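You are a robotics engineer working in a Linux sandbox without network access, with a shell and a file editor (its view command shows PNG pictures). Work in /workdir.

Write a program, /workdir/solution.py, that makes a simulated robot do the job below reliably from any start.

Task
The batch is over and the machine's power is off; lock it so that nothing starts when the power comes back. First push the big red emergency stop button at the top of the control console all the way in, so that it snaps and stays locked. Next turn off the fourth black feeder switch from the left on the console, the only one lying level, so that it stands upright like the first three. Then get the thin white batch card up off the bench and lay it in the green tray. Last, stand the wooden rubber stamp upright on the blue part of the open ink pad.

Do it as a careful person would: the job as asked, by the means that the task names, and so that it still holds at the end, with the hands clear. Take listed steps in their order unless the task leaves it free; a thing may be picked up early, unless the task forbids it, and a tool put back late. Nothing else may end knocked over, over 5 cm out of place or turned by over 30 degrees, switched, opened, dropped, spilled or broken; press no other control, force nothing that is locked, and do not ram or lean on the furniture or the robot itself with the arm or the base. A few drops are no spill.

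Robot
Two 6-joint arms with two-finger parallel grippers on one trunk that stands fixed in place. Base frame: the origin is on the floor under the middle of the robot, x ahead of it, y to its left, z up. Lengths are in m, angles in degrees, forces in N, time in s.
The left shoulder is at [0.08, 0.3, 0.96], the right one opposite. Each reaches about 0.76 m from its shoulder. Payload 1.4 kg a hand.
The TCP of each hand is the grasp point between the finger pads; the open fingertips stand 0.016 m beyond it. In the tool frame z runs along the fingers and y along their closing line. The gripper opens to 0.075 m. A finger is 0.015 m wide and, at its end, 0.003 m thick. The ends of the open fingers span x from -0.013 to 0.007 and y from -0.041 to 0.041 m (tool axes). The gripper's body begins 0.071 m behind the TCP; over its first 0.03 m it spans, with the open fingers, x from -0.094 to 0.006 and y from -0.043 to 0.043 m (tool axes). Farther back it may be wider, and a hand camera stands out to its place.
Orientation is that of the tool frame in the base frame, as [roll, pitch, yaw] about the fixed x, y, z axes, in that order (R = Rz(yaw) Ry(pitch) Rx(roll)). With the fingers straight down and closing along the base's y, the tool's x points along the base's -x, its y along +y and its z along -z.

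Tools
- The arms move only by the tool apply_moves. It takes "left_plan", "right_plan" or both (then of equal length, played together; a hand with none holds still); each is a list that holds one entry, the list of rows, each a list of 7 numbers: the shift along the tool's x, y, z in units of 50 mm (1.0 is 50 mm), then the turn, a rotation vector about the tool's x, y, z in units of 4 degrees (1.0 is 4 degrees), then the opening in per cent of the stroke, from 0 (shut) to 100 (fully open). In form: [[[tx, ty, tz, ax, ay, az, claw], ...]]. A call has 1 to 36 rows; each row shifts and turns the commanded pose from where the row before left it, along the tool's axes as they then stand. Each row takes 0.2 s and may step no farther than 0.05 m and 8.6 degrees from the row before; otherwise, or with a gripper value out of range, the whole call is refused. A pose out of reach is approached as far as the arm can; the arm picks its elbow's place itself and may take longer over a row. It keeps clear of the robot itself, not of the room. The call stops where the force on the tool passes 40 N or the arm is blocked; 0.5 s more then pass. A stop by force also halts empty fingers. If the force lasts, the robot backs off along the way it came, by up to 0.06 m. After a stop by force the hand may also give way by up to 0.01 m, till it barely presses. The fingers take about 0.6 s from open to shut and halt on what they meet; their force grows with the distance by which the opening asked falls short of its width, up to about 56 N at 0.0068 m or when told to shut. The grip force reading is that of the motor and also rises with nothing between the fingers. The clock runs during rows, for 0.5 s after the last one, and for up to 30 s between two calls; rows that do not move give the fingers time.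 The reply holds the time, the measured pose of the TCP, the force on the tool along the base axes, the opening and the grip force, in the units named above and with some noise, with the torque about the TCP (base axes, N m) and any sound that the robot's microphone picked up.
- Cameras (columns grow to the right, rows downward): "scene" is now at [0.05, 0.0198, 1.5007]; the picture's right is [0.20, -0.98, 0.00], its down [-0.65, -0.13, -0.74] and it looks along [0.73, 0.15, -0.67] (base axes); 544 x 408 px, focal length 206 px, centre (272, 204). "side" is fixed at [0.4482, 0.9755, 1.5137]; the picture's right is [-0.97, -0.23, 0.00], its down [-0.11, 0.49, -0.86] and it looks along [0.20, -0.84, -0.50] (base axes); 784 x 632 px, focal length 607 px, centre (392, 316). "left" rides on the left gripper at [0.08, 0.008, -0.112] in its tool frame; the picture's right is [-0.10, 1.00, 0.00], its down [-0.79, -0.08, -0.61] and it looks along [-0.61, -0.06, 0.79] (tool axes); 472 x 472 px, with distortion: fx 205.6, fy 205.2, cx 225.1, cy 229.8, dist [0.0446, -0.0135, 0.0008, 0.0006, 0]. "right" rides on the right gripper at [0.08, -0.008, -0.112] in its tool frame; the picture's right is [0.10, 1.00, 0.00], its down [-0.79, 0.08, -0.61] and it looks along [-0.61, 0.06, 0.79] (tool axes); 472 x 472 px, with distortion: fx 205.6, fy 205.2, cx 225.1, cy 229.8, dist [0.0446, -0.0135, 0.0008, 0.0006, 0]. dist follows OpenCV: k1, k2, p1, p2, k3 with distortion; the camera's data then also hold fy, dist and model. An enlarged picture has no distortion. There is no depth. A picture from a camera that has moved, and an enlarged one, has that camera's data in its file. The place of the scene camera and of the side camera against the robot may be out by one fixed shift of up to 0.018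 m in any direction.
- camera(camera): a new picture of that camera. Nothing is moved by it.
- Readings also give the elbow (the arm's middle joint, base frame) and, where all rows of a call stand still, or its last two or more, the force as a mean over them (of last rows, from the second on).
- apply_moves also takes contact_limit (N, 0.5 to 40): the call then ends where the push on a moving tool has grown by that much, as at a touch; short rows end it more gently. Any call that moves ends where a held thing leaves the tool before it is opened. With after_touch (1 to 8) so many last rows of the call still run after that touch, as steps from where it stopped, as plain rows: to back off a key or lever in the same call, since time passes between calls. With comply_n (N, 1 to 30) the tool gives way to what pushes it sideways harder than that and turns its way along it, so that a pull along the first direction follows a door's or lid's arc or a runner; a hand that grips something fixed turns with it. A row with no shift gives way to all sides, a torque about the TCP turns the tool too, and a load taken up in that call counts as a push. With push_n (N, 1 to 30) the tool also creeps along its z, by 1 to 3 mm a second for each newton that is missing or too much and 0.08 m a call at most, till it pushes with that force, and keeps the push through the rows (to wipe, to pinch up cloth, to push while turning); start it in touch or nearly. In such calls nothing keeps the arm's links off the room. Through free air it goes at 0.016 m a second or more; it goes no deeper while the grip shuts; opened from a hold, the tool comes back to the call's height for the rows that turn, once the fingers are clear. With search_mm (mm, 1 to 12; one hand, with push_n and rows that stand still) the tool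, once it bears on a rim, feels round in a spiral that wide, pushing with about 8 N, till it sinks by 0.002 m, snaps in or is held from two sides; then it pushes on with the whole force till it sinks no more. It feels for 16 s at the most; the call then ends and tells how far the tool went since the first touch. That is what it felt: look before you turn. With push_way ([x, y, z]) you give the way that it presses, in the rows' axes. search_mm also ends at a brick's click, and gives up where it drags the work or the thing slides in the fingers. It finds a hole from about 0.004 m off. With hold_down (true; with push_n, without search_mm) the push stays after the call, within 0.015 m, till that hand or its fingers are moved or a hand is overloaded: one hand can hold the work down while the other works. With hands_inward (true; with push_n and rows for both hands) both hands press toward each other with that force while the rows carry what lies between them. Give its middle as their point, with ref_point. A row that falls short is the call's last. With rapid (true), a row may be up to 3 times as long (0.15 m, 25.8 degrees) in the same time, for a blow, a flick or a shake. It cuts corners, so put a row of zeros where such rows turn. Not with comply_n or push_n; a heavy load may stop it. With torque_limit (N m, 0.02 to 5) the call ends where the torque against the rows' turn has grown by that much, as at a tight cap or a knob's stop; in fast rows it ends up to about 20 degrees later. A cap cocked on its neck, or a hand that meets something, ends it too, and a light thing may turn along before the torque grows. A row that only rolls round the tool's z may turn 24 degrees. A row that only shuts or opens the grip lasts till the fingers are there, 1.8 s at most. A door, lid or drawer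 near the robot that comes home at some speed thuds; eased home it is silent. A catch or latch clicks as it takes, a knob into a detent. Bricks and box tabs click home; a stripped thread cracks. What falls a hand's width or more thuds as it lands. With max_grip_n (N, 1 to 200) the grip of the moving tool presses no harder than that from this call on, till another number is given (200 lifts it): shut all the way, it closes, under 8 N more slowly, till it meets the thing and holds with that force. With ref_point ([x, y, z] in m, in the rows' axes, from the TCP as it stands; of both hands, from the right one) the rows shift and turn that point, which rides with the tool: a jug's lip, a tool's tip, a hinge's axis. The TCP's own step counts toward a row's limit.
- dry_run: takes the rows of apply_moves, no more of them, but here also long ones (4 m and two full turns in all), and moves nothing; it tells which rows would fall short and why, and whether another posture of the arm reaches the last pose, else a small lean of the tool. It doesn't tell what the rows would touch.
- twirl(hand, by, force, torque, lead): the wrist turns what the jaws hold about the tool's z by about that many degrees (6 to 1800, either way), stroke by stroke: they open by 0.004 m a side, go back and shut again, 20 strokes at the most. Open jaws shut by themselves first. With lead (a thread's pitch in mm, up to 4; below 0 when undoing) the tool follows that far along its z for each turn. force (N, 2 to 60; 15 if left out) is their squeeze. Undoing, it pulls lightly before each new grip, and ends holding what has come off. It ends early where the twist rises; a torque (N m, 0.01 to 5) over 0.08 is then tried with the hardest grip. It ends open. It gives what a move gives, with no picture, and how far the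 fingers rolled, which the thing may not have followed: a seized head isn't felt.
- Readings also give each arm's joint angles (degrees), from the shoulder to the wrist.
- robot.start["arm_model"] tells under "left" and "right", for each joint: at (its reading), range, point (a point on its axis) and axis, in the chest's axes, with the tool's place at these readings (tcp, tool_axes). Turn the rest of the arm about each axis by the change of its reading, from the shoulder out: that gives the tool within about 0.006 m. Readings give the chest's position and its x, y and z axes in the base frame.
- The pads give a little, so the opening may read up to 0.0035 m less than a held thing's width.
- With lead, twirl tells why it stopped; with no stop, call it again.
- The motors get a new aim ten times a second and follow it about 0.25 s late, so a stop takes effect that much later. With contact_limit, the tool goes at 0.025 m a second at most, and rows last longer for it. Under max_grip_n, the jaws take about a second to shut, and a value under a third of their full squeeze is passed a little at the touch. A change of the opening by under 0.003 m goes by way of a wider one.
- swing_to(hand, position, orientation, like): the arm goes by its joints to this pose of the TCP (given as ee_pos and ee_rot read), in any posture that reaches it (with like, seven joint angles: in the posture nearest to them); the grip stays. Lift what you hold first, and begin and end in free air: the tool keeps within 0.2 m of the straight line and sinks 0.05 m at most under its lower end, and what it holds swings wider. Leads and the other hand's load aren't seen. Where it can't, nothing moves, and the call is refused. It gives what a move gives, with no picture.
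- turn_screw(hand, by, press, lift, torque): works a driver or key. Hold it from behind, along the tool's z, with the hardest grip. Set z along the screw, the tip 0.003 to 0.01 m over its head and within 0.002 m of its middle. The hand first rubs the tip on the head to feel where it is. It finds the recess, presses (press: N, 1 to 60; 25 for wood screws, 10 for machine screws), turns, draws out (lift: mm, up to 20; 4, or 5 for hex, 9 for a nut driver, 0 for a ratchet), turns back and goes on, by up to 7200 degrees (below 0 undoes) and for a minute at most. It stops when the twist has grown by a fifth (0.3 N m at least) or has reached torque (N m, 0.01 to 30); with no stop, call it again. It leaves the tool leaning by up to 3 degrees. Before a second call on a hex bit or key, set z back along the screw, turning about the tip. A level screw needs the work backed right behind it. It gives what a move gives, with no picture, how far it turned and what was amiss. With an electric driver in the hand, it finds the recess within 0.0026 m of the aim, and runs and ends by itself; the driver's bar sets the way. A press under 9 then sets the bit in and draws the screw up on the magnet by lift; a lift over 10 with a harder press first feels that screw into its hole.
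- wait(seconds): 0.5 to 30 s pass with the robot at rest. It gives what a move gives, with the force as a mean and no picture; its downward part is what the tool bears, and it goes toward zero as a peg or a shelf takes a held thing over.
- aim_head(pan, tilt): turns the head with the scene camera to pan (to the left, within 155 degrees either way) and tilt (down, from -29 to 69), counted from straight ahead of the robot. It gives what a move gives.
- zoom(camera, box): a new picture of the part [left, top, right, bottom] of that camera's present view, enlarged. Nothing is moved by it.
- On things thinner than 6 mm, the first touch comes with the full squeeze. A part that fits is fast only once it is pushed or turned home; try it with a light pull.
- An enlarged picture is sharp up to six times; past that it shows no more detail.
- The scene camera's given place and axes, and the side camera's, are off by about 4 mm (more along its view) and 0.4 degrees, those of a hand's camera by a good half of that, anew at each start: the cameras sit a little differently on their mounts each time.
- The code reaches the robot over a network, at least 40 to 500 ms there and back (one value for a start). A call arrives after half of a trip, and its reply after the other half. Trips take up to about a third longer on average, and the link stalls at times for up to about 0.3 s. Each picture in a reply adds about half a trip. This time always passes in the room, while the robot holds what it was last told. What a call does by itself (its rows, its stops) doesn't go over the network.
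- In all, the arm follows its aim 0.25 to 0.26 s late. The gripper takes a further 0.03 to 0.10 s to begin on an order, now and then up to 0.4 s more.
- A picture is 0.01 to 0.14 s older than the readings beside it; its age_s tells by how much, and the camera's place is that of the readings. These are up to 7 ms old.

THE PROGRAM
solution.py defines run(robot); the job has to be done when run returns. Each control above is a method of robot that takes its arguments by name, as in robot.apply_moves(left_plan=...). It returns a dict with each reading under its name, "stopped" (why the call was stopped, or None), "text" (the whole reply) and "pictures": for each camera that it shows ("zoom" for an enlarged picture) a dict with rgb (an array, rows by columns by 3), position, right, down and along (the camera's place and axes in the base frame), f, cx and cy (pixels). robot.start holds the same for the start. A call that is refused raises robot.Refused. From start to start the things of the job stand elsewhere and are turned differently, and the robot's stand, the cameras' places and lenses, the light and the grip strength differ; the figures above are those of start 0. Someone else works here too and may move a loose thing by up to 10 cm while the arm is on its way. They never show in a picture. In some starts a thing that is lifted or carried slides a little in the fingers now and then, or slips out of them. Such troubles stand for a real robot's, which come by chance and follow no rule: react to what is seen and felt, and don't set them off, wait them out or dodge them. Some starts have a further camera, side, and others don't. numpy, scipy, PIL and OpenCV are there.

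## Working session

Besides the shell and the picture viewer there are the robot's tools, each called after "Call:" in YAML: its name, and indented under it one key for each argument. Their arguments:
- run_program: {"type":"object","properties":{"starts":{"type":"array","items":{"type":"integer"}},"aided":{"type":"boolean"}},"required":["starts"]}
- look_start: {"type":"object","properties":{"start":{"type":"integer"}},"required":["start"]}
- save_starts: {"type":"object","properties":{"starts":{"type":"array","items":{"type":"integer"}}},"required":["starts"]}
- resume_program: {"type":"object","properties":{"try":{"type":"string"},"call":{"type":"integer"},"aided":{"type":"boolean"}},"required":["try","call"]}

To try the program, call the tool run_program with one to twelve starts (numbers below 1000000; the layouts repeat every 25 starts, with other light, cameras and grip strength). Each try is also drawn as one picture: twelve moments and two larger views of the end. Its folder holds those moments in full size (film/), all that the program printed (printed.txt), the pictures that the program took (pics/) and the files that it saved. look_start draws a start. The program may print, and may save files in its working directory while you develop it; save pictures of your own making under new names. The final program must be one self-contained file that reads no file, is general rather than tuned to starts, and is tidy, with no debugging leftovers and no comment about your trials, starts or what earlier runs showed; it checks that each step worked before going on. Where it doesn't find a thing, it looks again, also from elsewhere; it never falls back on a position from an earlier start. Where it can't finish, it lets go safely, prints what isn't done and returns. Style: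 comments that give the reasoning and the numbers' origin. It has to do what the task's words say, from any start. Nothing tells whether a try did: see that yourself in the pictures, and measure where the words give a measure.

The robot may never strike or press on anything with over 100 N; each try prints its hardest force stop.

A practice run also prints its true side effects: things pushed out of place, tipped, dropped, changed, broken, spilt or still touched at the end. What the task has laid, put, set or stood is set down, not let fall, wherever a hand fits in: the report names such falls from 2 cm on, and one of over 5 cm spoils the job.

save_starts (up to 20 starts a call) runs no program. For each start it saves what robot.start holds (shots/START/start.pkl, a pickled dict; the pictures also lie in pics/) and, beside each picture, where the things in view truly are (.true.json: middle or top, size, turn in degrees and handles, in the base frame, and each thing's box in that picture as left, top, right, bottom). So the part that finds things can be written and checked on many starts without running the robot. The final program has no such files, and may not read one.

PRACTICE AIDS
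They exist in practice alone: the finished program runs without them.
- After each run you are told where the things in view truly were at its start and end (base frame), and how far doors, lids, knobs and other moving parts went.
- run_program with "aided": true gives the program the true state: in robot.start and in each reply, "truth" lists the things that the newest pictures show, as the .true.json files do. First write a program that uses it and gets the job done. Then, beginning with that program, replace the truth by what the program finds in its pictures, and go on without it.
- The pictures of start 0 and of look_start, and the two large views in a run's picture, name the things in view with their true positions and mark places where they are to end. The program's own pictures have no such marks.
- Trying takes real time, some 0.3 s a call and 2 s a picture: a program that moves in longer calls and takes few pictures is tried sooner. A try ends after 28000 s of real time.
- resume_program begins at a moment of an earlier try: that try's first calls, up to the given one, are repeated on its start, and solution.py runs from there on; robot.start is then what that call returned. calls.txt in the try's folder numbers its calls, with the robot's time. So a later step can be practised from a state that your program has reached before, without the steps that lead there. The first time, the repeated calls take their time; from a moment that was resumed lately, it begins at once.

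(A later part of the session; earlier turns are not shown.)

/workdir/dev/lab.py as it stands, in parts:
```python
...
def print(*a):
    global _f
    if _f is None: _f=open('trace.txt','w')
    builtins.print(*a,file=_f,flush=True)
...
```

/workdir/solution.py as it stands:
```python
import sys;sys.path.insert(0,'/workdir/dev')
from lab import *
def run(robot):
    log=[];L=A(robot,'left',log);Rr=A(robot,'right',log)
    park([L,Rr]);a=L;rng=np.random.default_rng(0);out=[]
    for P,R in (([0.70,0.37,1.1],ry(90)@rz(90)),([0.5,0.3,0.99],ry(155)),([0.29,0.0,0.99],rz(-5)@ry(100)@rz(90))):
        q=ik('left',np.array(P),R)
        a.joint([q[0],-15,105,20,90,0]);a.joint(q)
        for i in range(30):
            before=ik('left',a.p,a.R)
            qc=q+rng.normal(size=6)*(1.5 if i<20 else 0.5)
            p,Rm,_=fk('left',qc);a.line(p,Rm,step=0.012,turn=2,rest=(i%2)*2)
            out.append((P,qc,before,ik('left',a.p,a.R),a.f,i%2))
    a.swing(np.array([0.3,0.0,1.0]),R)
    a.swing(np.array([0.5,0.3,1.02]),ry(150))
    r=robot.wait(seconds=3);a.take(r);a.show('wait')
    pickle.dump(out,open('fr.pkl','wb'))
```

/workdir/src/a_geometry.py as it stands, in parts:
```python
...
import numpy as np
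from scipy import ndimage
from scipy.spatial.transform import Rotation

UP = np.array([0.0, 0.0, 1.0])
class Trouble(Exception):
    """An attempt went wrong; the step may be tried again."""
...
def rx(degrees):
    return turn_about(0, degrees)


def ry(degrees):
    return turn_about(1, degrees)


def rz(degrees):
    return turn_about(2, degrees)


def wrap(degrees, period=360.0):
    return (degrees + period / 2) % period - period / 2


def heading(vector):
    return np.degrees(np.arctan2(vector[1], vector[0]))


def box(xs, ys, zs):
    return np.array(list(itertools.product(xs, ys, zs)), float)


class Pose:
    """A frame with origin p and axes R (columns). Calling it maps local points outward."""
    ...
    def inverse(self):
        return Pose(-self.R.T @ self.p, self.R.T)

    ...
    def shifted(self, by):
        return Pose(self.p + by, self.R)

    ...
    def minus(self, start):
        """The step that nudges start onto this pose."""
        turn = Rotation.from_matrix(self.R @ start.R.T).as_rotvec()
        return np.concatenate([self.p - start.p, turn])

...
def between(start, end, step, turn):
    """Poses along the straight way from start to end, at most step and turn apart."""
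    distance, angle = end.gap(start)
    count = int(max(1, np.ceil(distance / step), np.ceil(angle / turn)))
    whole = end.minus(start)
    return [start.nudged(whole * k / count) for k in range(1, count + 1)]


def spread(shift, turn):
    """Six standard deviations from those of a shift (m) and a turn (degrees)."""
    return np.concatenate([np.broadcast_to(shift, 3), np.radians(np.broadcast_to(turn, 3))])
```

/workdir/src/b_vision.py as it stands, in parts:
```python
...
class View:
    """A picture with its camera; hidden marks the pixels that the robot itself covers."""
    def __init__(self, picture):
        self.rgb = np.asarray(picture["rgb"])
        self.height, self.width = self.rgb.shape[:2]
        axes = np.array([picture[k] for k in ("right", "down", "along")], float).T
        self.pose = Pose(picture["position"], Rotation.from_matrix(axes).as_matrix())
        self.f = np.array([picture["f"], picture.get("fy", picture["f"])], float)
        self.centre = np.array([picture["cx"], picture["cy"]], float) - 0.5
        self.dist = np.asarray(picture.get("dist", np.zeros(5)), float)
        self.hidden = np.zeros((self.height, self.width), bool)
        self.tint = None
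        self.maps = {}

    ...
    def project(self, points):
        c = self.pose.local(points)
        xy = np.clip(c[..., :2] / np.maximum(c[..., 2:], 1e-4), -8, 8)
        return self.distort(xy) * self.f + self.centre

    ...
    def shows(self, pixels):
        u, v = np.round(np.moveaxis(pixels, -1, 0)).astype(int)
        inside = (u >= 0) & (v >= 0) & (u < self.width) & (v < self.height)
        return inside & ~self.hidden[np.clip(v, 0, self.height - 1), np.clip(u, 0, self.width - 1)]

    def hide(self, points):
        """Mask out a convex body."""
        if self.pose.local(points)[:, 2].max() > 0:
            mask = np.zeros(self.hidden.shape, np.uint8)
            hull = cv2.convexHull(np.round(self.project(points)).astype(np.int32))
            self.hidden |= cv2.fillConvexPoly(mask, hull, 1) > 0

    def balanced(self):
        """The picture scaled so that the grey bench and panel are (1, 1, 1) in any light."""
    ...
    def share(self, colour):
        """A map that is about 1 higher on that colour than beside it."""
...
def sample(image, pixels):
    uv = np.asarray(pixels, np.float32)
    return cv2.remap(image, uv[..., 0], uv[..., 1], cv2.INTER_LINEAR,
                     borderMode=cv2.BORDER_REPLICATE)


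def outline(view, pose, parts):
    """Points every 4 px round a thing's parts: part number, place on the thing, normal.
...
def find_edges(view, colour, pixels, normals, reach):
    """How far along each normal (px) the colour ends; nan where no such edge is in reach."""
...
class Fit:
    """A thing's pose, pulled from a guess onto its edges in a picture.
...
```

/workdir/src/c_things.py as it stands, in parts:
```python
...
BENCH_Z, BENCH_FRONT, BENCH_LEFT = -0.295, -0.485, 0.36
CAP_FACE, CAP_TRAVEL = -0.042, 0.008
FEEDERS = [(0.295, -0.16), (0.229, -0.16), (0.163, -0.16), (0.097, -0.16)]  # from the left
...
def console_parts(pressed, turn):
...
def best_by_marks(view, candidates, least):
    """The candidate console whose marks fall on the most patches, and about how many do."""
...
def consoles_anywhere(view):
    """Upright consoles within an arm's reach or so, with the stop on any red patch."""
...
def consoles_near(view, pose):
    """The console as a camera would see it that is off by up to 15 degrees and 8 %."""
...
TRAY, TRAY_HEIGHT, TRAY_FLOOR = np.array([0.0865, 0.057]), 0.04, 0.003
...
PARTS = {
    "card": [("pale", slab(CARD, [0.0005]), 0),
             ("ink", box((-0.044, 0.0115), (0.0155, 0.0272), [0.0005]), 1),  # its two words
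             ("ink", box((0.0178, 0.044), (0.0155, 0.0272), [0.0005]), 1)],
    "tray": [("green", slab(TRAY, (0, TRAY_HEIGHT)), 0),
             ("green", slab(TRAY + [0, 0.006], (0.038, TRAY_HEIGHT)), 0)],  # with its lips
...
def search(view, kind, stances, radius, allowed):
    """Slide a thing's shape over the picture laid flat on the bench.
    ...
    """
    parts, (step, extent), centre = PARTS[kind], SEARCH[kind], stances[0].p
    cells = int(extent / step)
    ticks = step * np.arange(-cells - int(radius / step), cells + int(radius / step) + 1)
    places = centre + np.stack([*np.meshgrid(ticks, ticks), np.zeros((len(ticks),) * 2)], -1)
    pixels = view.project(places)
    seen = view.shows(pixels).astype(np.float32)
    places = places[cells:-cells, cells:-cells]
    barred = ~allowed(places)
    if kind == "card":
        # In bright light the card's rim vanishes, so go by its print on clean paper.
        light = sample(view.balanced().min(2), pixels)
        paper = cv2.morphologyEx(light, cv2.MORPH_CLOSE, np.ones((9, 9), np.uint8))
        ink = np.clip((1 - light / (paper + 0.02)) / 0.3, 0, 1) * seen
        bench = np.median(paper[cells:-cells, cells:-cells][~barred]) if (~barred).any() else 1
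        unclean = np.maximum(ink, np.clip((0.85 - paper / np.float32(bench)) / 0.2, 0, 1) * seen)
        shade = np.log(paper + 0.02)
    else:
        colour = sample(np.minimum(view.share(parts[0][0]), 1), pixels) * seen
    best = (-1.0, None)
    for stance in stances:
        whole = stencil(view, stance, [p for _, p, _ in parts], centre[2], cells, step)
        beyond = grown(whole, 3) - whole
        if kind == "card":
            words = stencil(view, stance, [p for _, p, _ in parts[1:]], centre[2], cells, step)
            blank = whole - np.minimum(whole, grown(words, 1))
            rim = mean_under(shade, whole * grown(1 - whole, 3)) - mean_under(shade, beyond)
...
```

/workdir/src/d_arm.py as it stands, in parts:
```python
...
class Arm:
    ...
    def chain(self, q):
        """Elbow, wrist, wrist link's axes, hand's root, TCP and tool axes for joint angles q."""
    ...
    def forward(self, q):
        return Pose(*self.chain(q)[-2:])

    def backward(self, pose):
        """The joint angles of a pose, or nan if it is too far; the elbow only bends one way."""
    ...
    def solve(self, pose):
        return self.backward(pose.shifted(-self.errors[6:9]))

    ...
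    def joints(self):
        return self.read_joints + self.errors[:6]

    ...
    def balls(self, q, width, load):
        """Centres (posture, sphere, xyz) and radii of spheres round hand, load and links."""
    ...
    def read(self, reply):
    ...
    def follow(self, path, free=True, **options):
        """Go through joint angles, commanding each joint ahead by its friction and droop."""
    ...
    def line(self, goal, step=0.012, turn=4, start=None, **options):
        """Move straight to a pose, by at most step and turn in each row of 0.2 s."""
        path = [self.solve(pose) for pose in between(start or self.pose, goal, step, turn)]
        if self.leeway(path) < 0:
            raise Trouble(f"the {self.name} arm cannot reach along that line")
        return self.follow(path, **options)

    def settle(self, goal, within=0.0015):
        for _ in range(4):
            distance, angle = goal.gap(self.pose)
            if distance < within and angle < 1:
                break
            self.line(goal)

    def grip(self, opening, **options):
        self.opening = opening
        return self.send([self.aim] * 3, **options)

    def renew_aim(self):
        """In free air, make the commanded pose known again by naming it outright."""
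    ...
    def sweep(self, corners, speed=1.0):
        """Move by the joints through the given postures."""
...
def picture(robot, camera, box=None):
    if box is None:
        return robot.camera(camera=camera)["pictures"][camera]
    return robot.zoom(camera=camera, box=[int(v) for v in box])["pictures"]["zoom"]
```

```bash
cd /workdir; python3 - <<'E'
s=open('src/c_things.py').read()
s=s.replace("""    barred = ~allowed(places)
""","""    barred = ~allowed(places)
    blur = max(0.1, 0.4 * step * view.f[0] / np.linalg.norm(centre - view.pose.p))

    def flat(image):
        return sample(cv2.GaussianBlur(image, (0, 0), blur), pixels)

""")
s=s.replace("light = sample(view.balanced().min(2), pixels)","light = flat(view.balanced().min(2))")
s=s.replace("colour = sample(np.minimum(view.share(parts[0][0]), 1), pixels) * seen","colour = flat(np.minimum(view.share(parts[0][0]), 1)) * seen")
open('src/c_things.py','w').write(s)
s=open('src/a_geometry.py').read()
s=s.replace("from scipy import ndimage\n","from scipy import ndimage\nfrom scipy.sparse.csgraph import dijkstra\n")
open('src/a_geometry.py','w').write(s)
s=open('src/b_vision.py').read()
s=s.replace("        self.tint = None\n","")
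open('src/b_vision.py','w').write(s)
E
cat > src/e_room.py <<'E'
# ---------------------------------------------------------------------------- the room

# What is fixed, as boxes (x, y, z ranges) in the console's frame.
FIXTURES = [
    ((BENCH_FRONT, 0.6), (-2.0, BENCH_LEFT), (BENCH_Z - 0.04, BENCH_Z)),  # bench top
    ((-0.5, 0.6), (-2.0, BENCH_LEFT), (-1.2, -0.363)),  # drawers with their handles
    ((-0.025, 0.3), (-0.085, 0.34), (BENCH_Z, 0.07)),  # console with its knobs
    ((-0.045, 0), (-0.021, 0.021), (-0.021, 0.021)),  # emergency stop
    ((-0.085, 0.3), (-0.55, -0.115), (BENCH_Z, -0.215)),  # feet of the press and the tester
    ((-0.04, 0.3), (-0.55, -0.115), (BENCH_Z, 0.02)),  # their columns
    ((-0.235, 0.3), (-2.0, -0.57), (BENCH_Z, -0.27)),  # scale
    ((-0.24, 0.3), (-2.0, -0.78), (BENCH_Z, -0.23)),  # bins
]
# Boxes round the loose things, in their own frames. The pad's lid lies open toward its y.
BULK = {
    "stamp": [((-0.031, 0.031), (-0.016, 0.016), (0, 0.02)),
              ((-0.015, 0.015), (-0.015, 0.015), (0, 0.078))],
    "tray": [((-0.0865, 0.0865), (-0.063, 0.063), (0, TRAY_HEIGHT))],
    "pad": [((-0.055, 0.055), (-0.036, 0.108), (0, 0.016))],
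    "card": [],
}
BALL = np.array([d / np.linalg.norm(d) for d in box(*[(-1, 0, 1)] * 3) if d.any()])


def distances(points, boxes):
    """Least distance of each point from boxes given as (frame, ranges); below 0 inside."""
    least = np.full(points.shape[:-1], np.inf)
    for frame, ranges in boxes:
        ranges = np.array(ranges)
        out = np.abs(frame.local(points) - ranges.mean(1)) - np.ptp(ranges, axis=1) / 2
        distance = np.linalg.norm(np.maximum(out, 0), axis=-1) + np.minimum(out.max(-1), 0)
        least = np.minimum(least, distance)
    return least


class Room:
    """Where things are, in the head camera's world, and how the arms get round them."""

    def __init__(self, robot):
        self.robot = robot
        self.arms = [Arm(robot, "left"), Arm(robot, "right")]
        self.levelling = np.eye(3)  # corrects the head camera's tilt on its mount
        self.console = None
        self.things = {}
        self.pressed, self.switch_turn = 0.0, 90.0

    @property
    def bench(self):
        return self.console.p[2] + BENCH_Z

    # ---- looking with the head

    def head_view(self, box=None):
        view = View(picture(self.robot, "scene", box))
        view.pose = Pose(view.pose.p, view.pose.R @ self.levelling)
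        for arm in self.arms:
            centres, radii = arm.balls(arm.joints, arm.width, np.zeros((0, 4)))
            for centre, radius in zip(centres[0], radii):
                view.hide(centre + BALL * (1.15 * radius + 0.003))
        return view

    def aim_head(self, point):
        pan, tilt = self.facing(point)
        self.robot.aim_head(pan=float(pan), tilt=float(np.clip(tilt, 20, 65)))

    def facing(self, point):
        to_point = point - self.robot.start["pictures"]["scene"]["position"]
        return heading(to_point), -heading([np.hypot(*to_point[:2]), to_point[2]])

    @staticmethod
    def frame(view, points):
        """The box of a picture that holds the points, enlarged by five times at the most."""
        pixels = view.project(points)
        size = np.array([view.width, view.height])
        part = np.clip((np.ptp(pixels, axis=0) / size).max(), 0.2, 0.98) * size
        corner = np.clip((pixels.min(0) + pixels.max(0) - part) / 2, 0, size - part)
        return [*corner, *(corner + part)]

    def find_console(self):
        panel = box((-0.04, 0), (-0.07, 0.35), (-0.29, 0.06))
        for pan in (None, 0, 45, -45, 90, -90):
            if pan is not None:
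                self.robot.aim_head(pan=pan, tilt=35)
            view = self.head_view()
            score, guess = best_by_marks(view, consoles_anywhere(view), 5)
            if score < 5:
                continue
            # The middle of the free bench: from there the camera takes in the whole job.
            self.aim_head(guess([-0.22, -0.03, BENCH_Z]))
            near = self.head_view(self.frame(self.head_view(), guess(panel)))
            _, start = best_by_marks(near, consoles_near(near, guess), 12)
            fit = Fit(near, console_parts(0, 90), start, guess, spread(0.1, (0.5, 0.5, 20)),
                      (14, 10, 7, 4, 3, 3))
            if fit.agree > 0.6 and fit.count > 150:
                # The console stands upright, so any lean that it shows is the camera's.
                upright = Rotation.align_vectors([UP], [fit.pose.R[:, 2]])[0].as_matrix()
                self.levelling = near.pose.R.T @ upright @ near.pose.R
                self.console = Pose(near.pose.p + upright @ (fit.pose.p - near.pose.p),
                                    upright @ fit.pose.R)
                return
        raise Trouble("the console was not found")

    def on_bench(self, places):
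        """Whether loose things can be there: in front of the machines and short of the bins."""
        x, y, _ = np.moveaxis(self.console.local(places), -1, 0)
        return (x > BENCH_FRONT - 0.01) & (x < -0.03) & (y > -0.65) & (y < BENCH_LEFT)

    def stances(self, kind, place):
        turns = np.arange(0, 360, 6) if kind == "card" else np.arange(0, 180, 10)
        return [Pose([*place[:2], self.bench], rz(turn)) for turn in turns]

    def surround(self, kind, pose, margin):
        points = pose(np.vstack([points for _, points, _ in PARTS[kind]]))
        return (points[:, None] + margin * BALL).reshape(-1, 3)

    def match(self, view, kind, place, radius, sigma):
        """The thing's fit in a picture within radius of a place, or None."""
        score, guess = search(view, kind, self.stances(kind, place), radius, self.on_bench)
        if score < 0.25:
            return None
        fit = Fit(view, PARTS[kind], guess, guess, sigma)
        return fit if fit.agree > 0.5 and fit.count > 20 else None

    def note(self, kind, pose, view):
        """Remember a thing's place, standing level on the bench."""
        pose = Pose([*pose.p[:2], self.bench], rz(pose.yaw))
        if kind == "pad":
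            # The blue part looks the same both ways round; the dark lid tells which it is.
            lid = box((-0.03, 0, 0.03), (0.05, 0.07, 0.09), [0.005])
            sides = [view.project(pose(lid * [1, side, 1])) for side in (1, -1)]
            dark = [np.where(view.shows(pixels), sample(view.share("dark"), pixels[None])[0], 0.3)
                    for pixels in sides]
            if dark[1].mean() > dark[0].mean():
                pose = pose * Pose([0, 0, 0], rz(180))
        self.things[kind] = pose
        return pose

    def spot(self, kind, view):
        """Find a thing in a picture of the head camera, and measure it in an enlarged one."""
        barred = []

        def allowed(places):
            far = [np.linalg.norm(places - p, axis=-1) > 0.05 for p in barred]
            return np.all([self.on_bench(places)] + far, axis=0)

        for _ in range(3):
            middle = self.console([-0.26, -0.14, BENCH_Z])
            score, guess = search(view, kind, self.stances(kind, middle), 0.55, allowed)
            if score < 0.2:
                break
            near = self.head_view(self.frame(view, self.surround(kind, guess, 0.06)))
            fit = self.match(near, kind, guess.p, 0.05, spread((0.03, 0.03, 0.001), (0.2, 0.2, 30)))
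            if fit:
                return self.note(kind, fit.pose, near)
            barred.append(guess.p)
        return None

    # ---- looking with a hand

    def sight_console(self, arm):
        """Calibrate the arm on the console; gives the picture, or None if it is not in it."""
        view = arm.view()
        _, start = best_by_marks(view, consoles_near(view, self.console), 12)
        fit = Fit(view, console_parts(self.pressed, self.switch_turn), start or self.console,
                  self.console, spread(0.03, 4))
        if fit.agree < 0.65 or fit.count < 50:
            return None
        arm.learn(fit, self.console, spread(0.0005, 0.2))
        return view

    def sight(self, arm, kind):
        """Measure a thing from the hand, calibrating the arm; None if it is not in view."""
        before = self.things[kind]
        sigma = spread((0.03, 0.03, 0.012), (3, 3, 30))
        wide = arm.view()
        _, guess = search(wide, kind, self.stances(kind, before.p), 0.13, self.on_bench)
        if guess is None:
            return None
        near = arm.view(self.frame(wide, self.surround(kind, guess, 0.025)))
        fit = self.match(near, kind, guess.p, 0.03, sigma)
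        if fit is None:
            return None
        # The bench gives its height and level. If it has not been moved, the head camera's
        # measure also gives its place.
        turned = wrap(fit.pose.yaw - before.yaw, 180)
        if np.linalg.norm((fit.pose.p - before.p)[:2]) < 0.02 and abs(turned) < 8:
            truly = Pose(before.p, rz(fit.pose.yaw - turned))
            sigma = spread((0.004, 0.004, 0.001), (0.3, 0.3, 1.5))
        else:
            truly = Pose([*fit.pose.p[:2], self.bench], rz(fit.pose.yaw))
            sigma = spread((0.3, 0.3, 0.001), (0.3, 0.3, 60))
        return self.note(kind, arm.learn(fit, truly, sigma), near)

    # ---- keeping clear

    def obstacles(self, skip=()):
        boxes = [(self.console, ranges) for ranges in FIXTURES]
        return boxes + [(pose, ranges) for kind, pose in self.things.items()
                        if kind not in skip for ranges in BULK[kind]]

    def clearance(self, arm, q, width=None, load=None, skip=(), touching=False, also=()):
        """For each posture, the least gap to the room and the rest of the robot.

        With touching, the fingers' last 45 mm are left out.
        """
        centres, radii = arm.balls(q, arm.opening if width is None else width,
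                                   arm.load if load is None else load)
        if touching:
            centres, radii = centres[:, 4:], radii[4:]
        gaps = distances(centres, self.obstacles(skip) + list(also)) - radii
        other = self.arms[arm is self.arms[0]]
        places, sizes = other.balls(other.joints, other.width, other.load)
        feet = [a.base - UP * down for a in (other, arm) for down in (0, 0.05, 0.1)]
        places, sizes = np.vstack([places[0], feet]), np.append(sizes, [0.055] * 6)
        apart = np.linalg.norm(centres[:, :, None] - places, axis=-1) - sizes - radii[:, None]
        apart[:, -5:, -3:] = np.inf  # the upper arm and forearm start at their own foot
        return np.minimum(gaps, apart.min(2)).min(1)

    def rate(self, arm, poses, **options):
        """How well an arm takes all these poses: up to 2, and below 0 if it cannot."""
        q = np.array([arm.solve(pose) for pose in poses])
        leeway = arm.leeway(q)
        if leeway < 3:
            return -10.0
        gap = self.clearance(arm, q, **options).min()
        return min(leeway / 15, 1) + min(gap / 0.025, 1) if gap > 0.003 else -10.0

    def route(self, arm, goal, margin):
        """Postures through which the arm gets clear to the goal: a lazily checked road map."""
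        start = arm.joints
        ends = np.array([start, goal])
        end_gaps, end_places = self.clearance(arm, ends), arm.chain(ends)[4]

        def clear(q):
            # The ends may be close to things; away from them the full margin is asked for.
            away = np.linalg.norm(arm.chain(q)[4][:, None] - end_places, axis=-1)
            needed = np.minimum(margin, (end_gaps - 0.003 + 0.2 * away).min(1))
            return self.clearance(arm, q) >= needed

        nodes = []
        for end in ends:
            pose = arm.forward(end)
            nodes += [arm.backward(pose.shifted(up * UP - back * pose.R[:, 2]))
                      for up in (0, 0.05, 0.1, 0.16) for back in (0, 0.05, 0.1) if up or back]
            nodes += [[end[0], -15, 100, bend, *end[4:]] for bend in (0, 45)]
        chance = np.random.default_rng(0)
        nodes += list(start + chance.random((120, 1)) * (goal - start)
                      + chance.normal(0, 22, (120, 6)) - [0, 15, 10, 0, 0, 0])
        nodes = np.array([q for q in nodes if arm.leeway(q) > 4])
        nodes = np.vstack([ends, nodes[clear(nodes)]])
        cost = 10 + np.linalg.norm((nodes[:, None] - nodes) * [1, 1, 1, 0.6, 0.6, 0.4], axis=-1)
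        checked = set()
        for _ in range(1500):
            length, previous = dijkstra(cost, indices=0, return_predecessors=True)
            if not np.isfinite(length[1]):
                break
            way = [1]
            while way[0] != 0:
                way.insert(0, previous[way[0]])
            for i, j in set(zip(way, way[1:])) - checked:
                count = int(np.abs(nodes[i] - nodes[j]).max() / 2) + 2
                if clear(np.linspace(nodes[i], nodes[j], count)).all():
                    checked.add((i, j))
                else:
                    cost[i, j] = cost[j, i] = np.inf
                    break
            else:
                return list(nodes[way[1:]])
        raise Trouble(f"no clear way for the {arm.name} arm")

    def travel(self, arm, goal, speed=1.0):
        """Take the arm to a pose or posture. The margin covers an arm not yet calibrated."""
        arm.renew_aim()
        q = arm.solve(goal) if isinstance(goal, Pose) else goal
        if arm.leeway(q) < 0:
            raise Trouble(f"the {arm.name} arm cannot reach there")
        for margin in (0.05, 0.03, 0.015):
            try:
                corners = self.route(arm, q, margin)
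                break
            except Trouble:
                if margin == 0.015:
                    raise
        arm.sweep(corners, speed)

    def park(self, arm):
        if np.abs(arm.joints - PARKED).max() > 10:
            self.travel(arm, PARKED)

    def take(self, arm, goal, opening):
        """Bring one arm to a pose, with the other one out of the way."""
        self.park(self.arms[arm is self.arms[0]])
        arm.opening = opening
        self.travel(arm, goal)

    def fold_arms(self):
        """Before the room is known: up from the bench's edge, in to the shoulder, then aside."""
        for arm in self.arms:
            rise = max(0, 1.02 - arm.pose.p[2])
            arm.send(between(arm.aim, arm.aim.shifted(rise * UP), 0.03, 5))
            arm.renew_aim()
            arm.sweep([np.append(arm.joints[0], PARKED[1:]), PARKED])


E
cat > src/f_console.py <<'E'
# ---------------------------------------------------------------------------- the console's steps

def fingertips_at(point, axes):
    return Pose(point, axes) * Pose(-FINGERTIP)


def best_of(options, what):
    """The option with the best rating, which is its first entry."""
    rating, *choice = max(options, key=lambda option: option[0], default=(-10, None))
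    if rating < -5:
        raise Trouble(f"no clear way to {what}")
    return choice


def face_console(room, arm, goal, gaps, opening):
    """Close in on a pose at the panel in stages, calibrating the arm at each."""
    inward = room.console.R[:, 0]
    room.take(arm, goal.shifted(-gaps[0] * inward), opening)
    for gap in gaps:
        arm.settle(goal.shifted(-gap * inward), 0.004)
        view = room.sight_console(arm)
        if view is None:
            raise Trouble(f"the {arm.name} hand's camera does not make out the console")
    arm.settle(goal.shifted(-gaps[-1] * inward))
    return view


def likeliest(view, pose, values, parts_of):
    """The value for which the parts' outline lies best on the picture's edges, and how well."""
    scores = []
    for value in values:
        parts = parts_of(value)
        _, local, normals = outline(view, pose, parts)
        if len(local) < 8:
            return None, 0.0
        off = find_edges(view, parts[0][0], view.project(pose(local)), normals, 8)
        scores.append(np.nan_to_num(np.exp(-0.5 * (off / 1.5) ** 2)).mean())
    return values[int(np.argmax(scores))], max(scores)


def read_console(room, arm):
    """Measure the stop's travel and the switch's turn in an enlarged picture of the head."""
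    panel = box((-0.04, 0), (-0.05, 0.33), (-0.27, 0.05))
    view = room.head_view(room.frame(room.head_view(), room.console(panel)))
    return view


def push_stop(room):
    console = room.console
    inward = console.R[:, 0]
    options = []
    for arm, yaw, pitch, roll in itertools.product(room.arms, (0, 12, -12, 24, -24), (0, 10, -10),
                                                   (0, -45, -90)):
        goal = fingertips_at(console([CAP_FACE, 0, 0]),
                             console.R @ rz(yaw) @ ry(90 + pitch) @ rz(roll))
        poses = [goal.shifted(d * inward) for d in (-0.09, -0.025, 0.02)]
        rating = room.rate(arm, poses, width=0, touching=True)
        options.append((rating - (abs(yaw) + abs(pitch)) / 40 - abs(roll + 45) / 300, arm, goal))
    arm, goal = best_of(options, "the emergency stop")
    face_console(room, arm, goal, (0.09, 0.025), 0.0)
    arm.line(goal.shifted(0.03 * inward), step=0.003, free=False, contact_limit=30)
    arm.line(goal.shifted(-0.07 * inward))
    room.pressed = CAP_TRAVEL
    room.sight_console(arm)


def turn_switch(room):
    console = room.console
    inward = console.R[:, 0]
    hub = Pose(console([-0.009, *FEEDERS[3]]), console.R)

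    def hold(turn, lean):
        """The hand on the bar at that turn, leaning about its closing line."""
        return hub * Pose([0, 0, 0], rx(turn) @ ry(90 + lean)) * Pose([0, 0, -FINGERTIP[2]]) * Pose([0.003, 0, 0])

    options = []
    for arm, lean in itertools.product(room.arms, (0, 8, 16, 24, -8)):
        poses = [hold(turn, lean) for turn in (90, 68, 45, 22, -8)]
        poses += [poses[0].shifted(-0.07 * inward), poses[-1].shifted(-0.04 * inward)]
        options.append((room.rate(arm, poses, width=0.03, touching=True) - abs(lean) / 40, arm, lean))
    arm, lean = best_of(options, "the feeder switch")
    goal = hold(90, lean)
    face_console(room, arm, goal, (0.07, 0.035), 0.032)
    arm.line(goal, step=0.005)
    arm.settle(goal)
    arm.view()
    arm.grip(0, max_grip_n=30)
    arm.view()
    for a in range(90,-8,-14):
        arm.follow([arm.solve(hold(turn, lean)) for turn in np.arange(a-3.5, a-14.1, -3.5)], free=False)
    arm.grip(0.032)
    arm.line(arm.pose.shifted(-0.05 * inward))
    room.switch_turn = 0
    room.sight_console(arm)


E
cat > dev/debug.py <<'E'


# ======== development only: tracing ========
import pickle as _pickle, time as _time
np.set_printoptions(precision=4, suppress=True, linewidth=200)
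_trace = open('trace.txt', 'w')
_views = []
def T(*a): print(*a, file=_trace, flush=True)
def _wrap_read():
    old = Arm.send
    def send(self, aims, **o):
        import sys
        f = sys._getframe(1); names = []
        while f and len(names) < 4:
            if f.f_code.co_name not in ('send', 'follow', 'run', '<module>'): names.append(f.f_code.co_name)
            f = f.f_back
        r = old(self, aims, **o)
        extra = [l[:170] for l in self.reply['text'].split('\n') if not l.startswith(('t:', 'left_', 'right_', 'chest', 'head', 'left joints allow', 'right joints allow', 'truth'))]
        T('%6.1f' % self.reply['t'], self.name[0], '<'.join(names[:3]), len(aims), 'p', self.pose.p, 'lag', ((aims[-1].p - self.reading.p) * 1000).round(0), 'F', self.force.round(0), 'tq', self.reply[self.name + '_torque'], 'w', self.width, self.reply[self.name + '_finger_force'], o or '', extra or '')
        return r
    Arm.send = send
    oldl = Arm.learn
    def learn(self, fit, truly, sigma):
        before = self.pose; r = oldl(self, fit, truly, sigma); d = self.pose.minus(before); e = r.minus(truly)
        T('   learn agree %.2f n %d' % (fit.agree, fit.count), 'tool moved', (d[:3] * 1000).round(1), np.degrees(d[3:]).round(1), 'left', (e[:3] * 1000).round(1), np.degrees(e[3:]).round(1), 'err', self.errors[:6].round(1), (self.errors[6:] * 1000).round(0))
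        return r
    Arm.learn = learn
    oldn = Room.note
    def note(self, kind, pose, *a, **k):
        r = oldn(self, kind, pose, *a, **k); c = self.console.inverse() * r
        T('   note', kind, r.p, round(r.yaw), 'console frame', c.p[:2], round(c.yaw)); return r
    Room.note = note
    olds = search
    def s2(view, kind, *a):
        r = olds(view, kind, *a); T('   search', kind, 'f %d' % view.f[0], 'score %.2f' % r[0], r[1] and r[1].p, r[1] and round(r[1].yaw)); return r
    globals()['search'] = s2
    oldf = Fit.__init__
    def finit(self, view, parts, *a, **k):
        oldf(self, view, parts, *a, **k)
        T('   fit #%d' % len(_views), parts[0][0], 'agree %.2f n %d' % (self.agree, self.count))
        im = view.rgb.copy(); im[view.hidden] = im[view.hidden] // 2 + np.array([0, 0, 60], np.uint8)
        if len(self.part) >= 12:
            for u, c in zip(view.project(self.pose(self.local)), self.close): cv2.circle(im, tuple(int(x) for x in np.round(u)), 1, (255, 0, 255) if c else (255, 255, 0), -1)
        cv2.imwrite('fit%02d.jpg' % len(_views), im[..., ::-1]); _views.append(0)
    Fit.__init__ = finit
    oldb = best_of
    def b2(options, what):
        options = list(options); good = sorted([o for o in options if o[0] > -5], key=lambda o: -o[0])
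        T('   choose', what, len(good), 'of', len(options), [round(good[0][0], 2)] + [x.name if isinstance(x, Arm) else x for x in good[0][1:] if not isinstance(x, (Pose, list))] if good else '')
        return oldb(options, what)
    globals()['best_of'] = b2
    oldt = Trouble.__init__
    def tinit(self, *a): T('!! Trouble', *a); oldt(self, *a)
    Trouble.__init__ = tinit
_wrap_read()
E
cat > dev/build.sh <<'E'
#!/bin/bash
# build.sh [final | extra files...]
cd /workdir
if [ "$1" = final ]; then cat src/*.py > solution.py; else cat src/*.py dev/debug.py "$@" > solution.py; fi
python3 -m py_compile solution.py
E
chmod +x dev/build.sh
cat > dev/x1.py <<'E'
def run(robot):
    room=Room(robot);room.fold_arms();room.find_console();T(room.console.p,room.console.yaw)
    v=room.head_view()
    for k in PARTS: room.spot(k,v)
    push_stop(room);turn_switch(room)
    for a in room.arms: room.park(a)
    read_console(room,None)
E
dev/build.sh dev/x1.py
```

```text
(no output)
```

Call:
run_program:
  starts: [1]
  aided: true

```text
start 1: the program ran to its end; ended at 76 s after 52 calls; force stops 0; side effects: none; picture: runs/009_start1/film.png
truly, at the start (base frame, m): emergency stop middle [0.738, 0.22, 1.175], slid to 0.0 (shut 0.0, open 0.008); end cap feeder switch middle [0.757, 0.317, 1.015], turned to 90.0 degrees (shut 0.0, open 90.0); index card middle [0.349, 0.188, 0.88], turned 121.0 degrees; passed tray middle [0.545, 0.098, 0.9], turned -5.0 degrees; rubber stamp middle [0.476, 0.25, 0.919], turned 121.0 degrees; ink pad top [0.569, 0.435, 0.894], turned -174.0 degrees; kitchen scale tare button middle [0.564, -0.515, 0.899], slid to -0.0 (shut 0.0, open 0.002); ink pad middle [0.573, 0.399, 0.888], turned -174.0 degrees; kitchen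 scale middle [0.65, -0.46, 0.889], turned -90.0 degrees
truly, at the end (base frame, m): emergency stop middle [0.746, 0.22, 1.175], slid to 0.008 (shut 0.0, open 0.008); end cap feeder switch middle [0.757, 0.317, 1.015], turned to 0.0 degrees (shut 0.0, open 90.0); index card middle [0.349, 0.188, 0.88], turned 121.0 degrees; passed tray middle [0.545, 0.098, 0.9], turned -5.0 degrees; rubber stamp middle [0.476, 0.25, 0.919], turned 121.0 degrees; ink pad top [0.569, 0.435, 0.894], turned -174.0 degrees
truly, parts that move: emergency stop slides from 0 (shut) to 8 (open) mm: 0 at the start, 0 to 8 on the way, 8 at the end; end cap feeder switch turns from 0 (shut) to 90 (open) degrees: 90 at the start, -0.1 to 90 on the way, 0 at the end; kitchen scale tare button slides from 0 (shut) to 2 (open) mm: -0 at the start, -0 to -0 on the way, -0 at the end; slides button slides from 0 (shut) to 4 (open) mm: -0 at the start, -0 to -0 on the way, -0 at the end; clear button slides from 0 (shut) to 4 (open) mm: -0 at the start, -0 to -0 on the way, -0 at the end; index button slides from 0 (shut) to 4 (open) mm: -0 at the start, -0 to -0 on the way, -0 at the end; feed rate knob turns from -120 (shut) to 120 (open) degrees: 0 at the start, 0 to 0 on the way, 0 at the end; stop button slides from 0 (shut) to 4 (open) mm: -0 at the start, -0 to -0 on the way, -0 at the end
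```

```bash
cd /workdir; R=$(ls -d runs/* | tail -1); cut -c1-330 $R/trace.txt
```

```text
   0.8 l fold_arms<_run_code<_run_module_as_main 1 p [0.2383 0.4635 1.0347] lag [0. 0. 0.] F [-1. -0. -0.] tq [0.0, -0.02, 0.02] w 0.0749 0.0  
   5.6 l sweep<fold_arms<_run_code 17 p [0.0412 0.5375 1.0348] lag [-3. -2.  0.] F [ 2.  1. -0.] tq [0.06, 0.01, -0.04] w 0.0749 0.1  
   7.2 r fold_arms<_run_code<_run_module_as_main 5 p [ 0.2375 -0.4631  1.0175] lag [ 0. -1.  2.] F [-1.  1. -4.] tq [-0.06, -0.08, 0.01] w 0.0749 0.0  
  12.1 r sweep<fold_arms<_run_code 17 p [ 0.0413 -0.5373  1.0332] lag [-2.  2.  2.] F [-1.  1. -1.] tq [-0.04, -0.01, 0.05] w 0.0749 0.0  
   fit #0 red agree 0.94 n 309
[0.765  0.2232 1.1794] 0.07783566949584515
   search card f 242 score 0.83 [0.3452 0.1909 0.8844] 120
   search card f 1210 score 0.74 [0.3452 0.1909 0.8844] 120
   fit #1 pale agree 0.81 n 140
   note card [0.3461 0.1905 0.8844] 121 console frame [-0.419  -0.0322] 121
   search tray f 242 score 0.85 [0.5412 0.1029 0.8844] 0
   search tray f 1046 score 0.86 [0.5412 0.1029 0.8844] 0
   fit #2 green agree 0.90 n 60
   note tray [0.5432 0.1006 0.8844] -5 console frame [-0.222  -0.1223] -5
   search pad f 242 score 0.59 [0.5652 0.4459 0.8844] 10
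   search pad f 1206 score 0.78 [0.5652 0.4369 0.8844] 10
   fit #3 blue agree 0.28 n 22
   search pad f 242 score 0.22 [0.6162 0.4489 0.8844] 0
   search pad f 1206 score 0.71 [0.5682 0.4369 0.8844] 10
   fit #4 blue agree 0.26 n 21
   search pad f 242 score 0.20 [0.5172 0.4309 0.8844] 40
   search pad f 1221 score 0.78 [0.5652 0.4369 0.8844] 10
   fit #5 blue agree 0.26 n 21
   search stamp f 242 score 0.51 [0.4692 0.2589 0.8844] 120
   search stamp f 1210 score 0.85 [0.4712 0.2509 0.8844] 120
   fit #6 wood agree 0.87 n 89
   note stamp [0.4717 0.2521 0.8844] 121 console frame [-0.2933  0.0292] 121
   choose the emergency stop 36 of 90 [np.float64(1.52), 'left']
  25.7 l sweep<travel<take 35 p [0.6196 0.227  1.1698] lag [ 2. -4.  2.] F [-7.  1. -2.] tq [0.02, 0.04, 0.0] w 0.0 45.6  
  26.5 l line<settle<face_console 1 p [0.6172 0.2195 1.1762] lag [-4. -4.  9.] F [ 8. -0.  3.] tq [0.0, 0.13, -0.06] w 0.0 45.3  
   fit #7 red agree 0.94 n 263
   learn agree 0.94 n 263 tool moved [  6.    5.7 -16.1] [-3.1  3.4 -1.4] left [-0.2 -0.1 -0.1] [ 0.  -0.2  0.1] err [-0.9  1.1  0.1  2.2 -2.3  3.5] [ 4.  6.  2. -0.  0.  0.]
  28.7 l line<settle<face_console 6 p [0.6817 0.2212 1.1799] lag [ 2. -3. -3.] F [-8.  2. -4.] tq [-0.05, -0.1, -0.05] w 0.0 45.3  
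   fit #8 red agree 0.97 n 234
   learn agree 0.97 n 234 tool moved [ 0.2 -0.1  3.3] [-0.   0.  -0.1] left [-0.4 -0.  -0.1] [ 0.  -0.3 -0. ] err [-0.9  0.7  0.   2.7 -2.4  3.5] [ 6.  6.  3. -0.  0.  0.]
  29.9 l line<settle<face_console 1 p [0.6816 0.22   1.1821] lag [  2.  -4. -12.] F [ 1. -0.  3.] tq [-0.02, 0.05, 0.02] w 0.0 45.5  
  30.7 l line<settle<face_console 1 p [0.6818 0.222  1.1746] lag [ 3. -1. -9.] F [ 1. -0.  2.] tq [0.05, 0.1, 0.02] w 0.0 45.6  
  31.7 l line<settle<face_console 1 p [0.6824 0.2196 1.1764] lag [ 2. -3. -2.] F [-1.  2.  1.] tq [0.02, 0.09, -0.07] w 0.0 46.0  
  32.5 l line<settle<face_console 1 p [0.6819 0.219  1.1782] lag [-3.  2.  5.] F [ 9. -1.  3.] tq [0.06, 0.09, 0.03] w 0.0 45.4  
  37.1 l line<push_stop<_run_code 19 p [0.7153 0.2198 1.1713] lag [23.  3.  1.] F [2. 0. 1.] tq [0.01, 0.1, -0.01] w 0.0 45.3 {'contact_limit': 30} ['heard: click', "stopped in row 18 (left hand): the force on the tool changed by as much as was asked; the commanded pose now lies on the row's line, as far along as the tool got"]
  39.1 l line<push_stop<_run_code 7 p [0.6387 0.2221 1.1782] lag [-4. -2.  3.] F [ 8. -0.  1.] tq [-0.02, 0.08, -0.05] w 0.0 45.3  
   fit #9 red agree 0.95 n 264
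   learn agree 0.95 n 264 tool moved [ 0.2 -0.  -1.8] [ 0.   0.3 -0.1] left [ 0. -0. -0.] [ 0.  -0.1  0.1] err [-0.9  0.7  0.1  2.8 -2.5  3.5] [ 6.  6.  3. -0.  0.  0.]
   choose the feeder switch 5 of 10 [np.float64(1.69), 'left', 0]
  45.6 l sweep<travel<take 23 p [0.6701 0.323  1.0196] lag [-0.  2. -8.] F [ 1. -0. -1.] tq [-0.08, -0.02, 0.01] w 0.0318 0.1  
   fit #10 red agree 0.94 n 181
   learn agree 0.94 n 181 tool moved [ 6.4 -1.5  0.9] [-0.2  0.2 -0.3] left [-0.1  0.  -0.1] [-0.  -0.1  0.1] err [-0.8  0.4 -1.4  4.9 -2.7  3.8] [ 8.  6. -2.  0.  1.  1.]
  47.2 l line<settle<face_console 3 p [0.7038 0.3231 1.0196] lag [ 3.  2. -5.] F [-7. -0.  2.] tq [-0.04, -0.11, 0.03] w 0.0318 0.0  
   fit #11 red agree 0.91 n 188
   learn agree 0.91 n 188 tool moved [ 0.2 -0.7  0.5] [ 0.   0.1 -0.1] left [-0.2  0.1 -0.1] [-0.  -0.1  0.1] err [-0.8  0.2 -1.2  5.  -2.8  3.8] [ 9.  6. -2.  0.  1.  1.]
  49.7 l line<turn_switch<_run_code 8 p [0.7404 0.3229 1.0206] lag [ 2.  2. -7.] F [-6. -0.  2.] tq [-0.03, -0.04, -0.01] w 0.0318 0.1  
  52.3 l grip<turn_switch<_run_code 3 p [0.7407 0.3238 1.0193] lag [ 2.  1. -6.] F [-5.  1.  2.] tq [-0.06, -0.23, -0.01] w 0.0091 41.3 {'max_grip_n': 30} 
  53.9 l turn_switch<_run_code<_run_module_as_main 4 p [0.7407 0.3236 1.0192] lag [-1.  3.  7.] F [-0.  0. -1.] tq [0.16, 0.07, -0.08] w 0.0091 40.7  
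  55.3 l turn_switch<_run_code<_run_module_as_main 4 p [0.7409 0.3235 1.0189] lag [-1.  2.  7.] F [ 6. -1. -3.] tq [0.11, 0.12, -0.1] w 0.0091 40.8  
  56.7 l turn_switch<_run_code<_run_module_as_main 4 p [0.7406 0.3227 1.0183] lag [-0.  2.  7.] F [ 4. -1. -2.] tq [0.09, 0.06, 0.33] w 0.0091 40.3  
  58.1 l turn_switch<_run_code<_run_module_as_main 4 p [0.7407 0.3219 1.0172] lag [-1.  2.  7.] F [ 2. -0. -2.] tq [-0.01, 0.22, -0.04] w 0.0091 40.8  
  59.5 l turn_switch<_run_code<_run_module_as_main 4 p [0.7405 0.3212 1.0168] lag [-0.  2.  7.] F [-0. -0. -4.] tq [0.03, -0.47, -0.02] w 0.0091 40.8  
  60.9 l turn_switch<_run_code<_run_module_as_main 4 p [0.7407 0.3201 1.017 ] lag [-1.  2.  7.] F [-2.  0. -3.] tq [0.05, -0.57, -0.09] w 0.0091 40.5  ['heard: click']
  62.8 l turn_switch<_run_code<_run_module_as_main 4 p [0.7405 0.3198 1.0166] lag [-0.  2.  7.] F [-1. -2. -2.] tq [1.11, -0.42, 0.3] w 0.0095 32.0  
  64.2 l grip<turn_switch<_run_code 3 p [0.7404 0.3183 1.0163] lag [-0.  4.  8.] F [ 0. -1. -1.] tq [0.07, -0.08, 0.03] w 0.0315 0.0  
  65.9 l line<turn_switch<_run_code 5 p [0.6906 0.3182 1.0117] lag [-2.  2.  8.] F [ 7. -0. -1.] tq [0.07, 0.1, 0.02] w 0.0315 0.1  
   fit #12 red agree 0.88 n 220
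   learn agree 0.88 n 220 tool moved [-1.  -1.5 -0.9] [-0.2  0.2 -0. ] left [-0.1  0.  -0.1] [ 0.  -0.1 -0.1] err [-0.7 -0.1 -0.9  5.2 -2.7  3.9] [ 9.  6. -2.  0.  1.  1.]
  75.3 l sweep<travel<park 39 p [0.0487 0.5436 1.0348] lag [-2. -3. -2.] F [1. 4. 2.] tq [0.05, -0.08, 0.01] w 0.0315 0.1  
```

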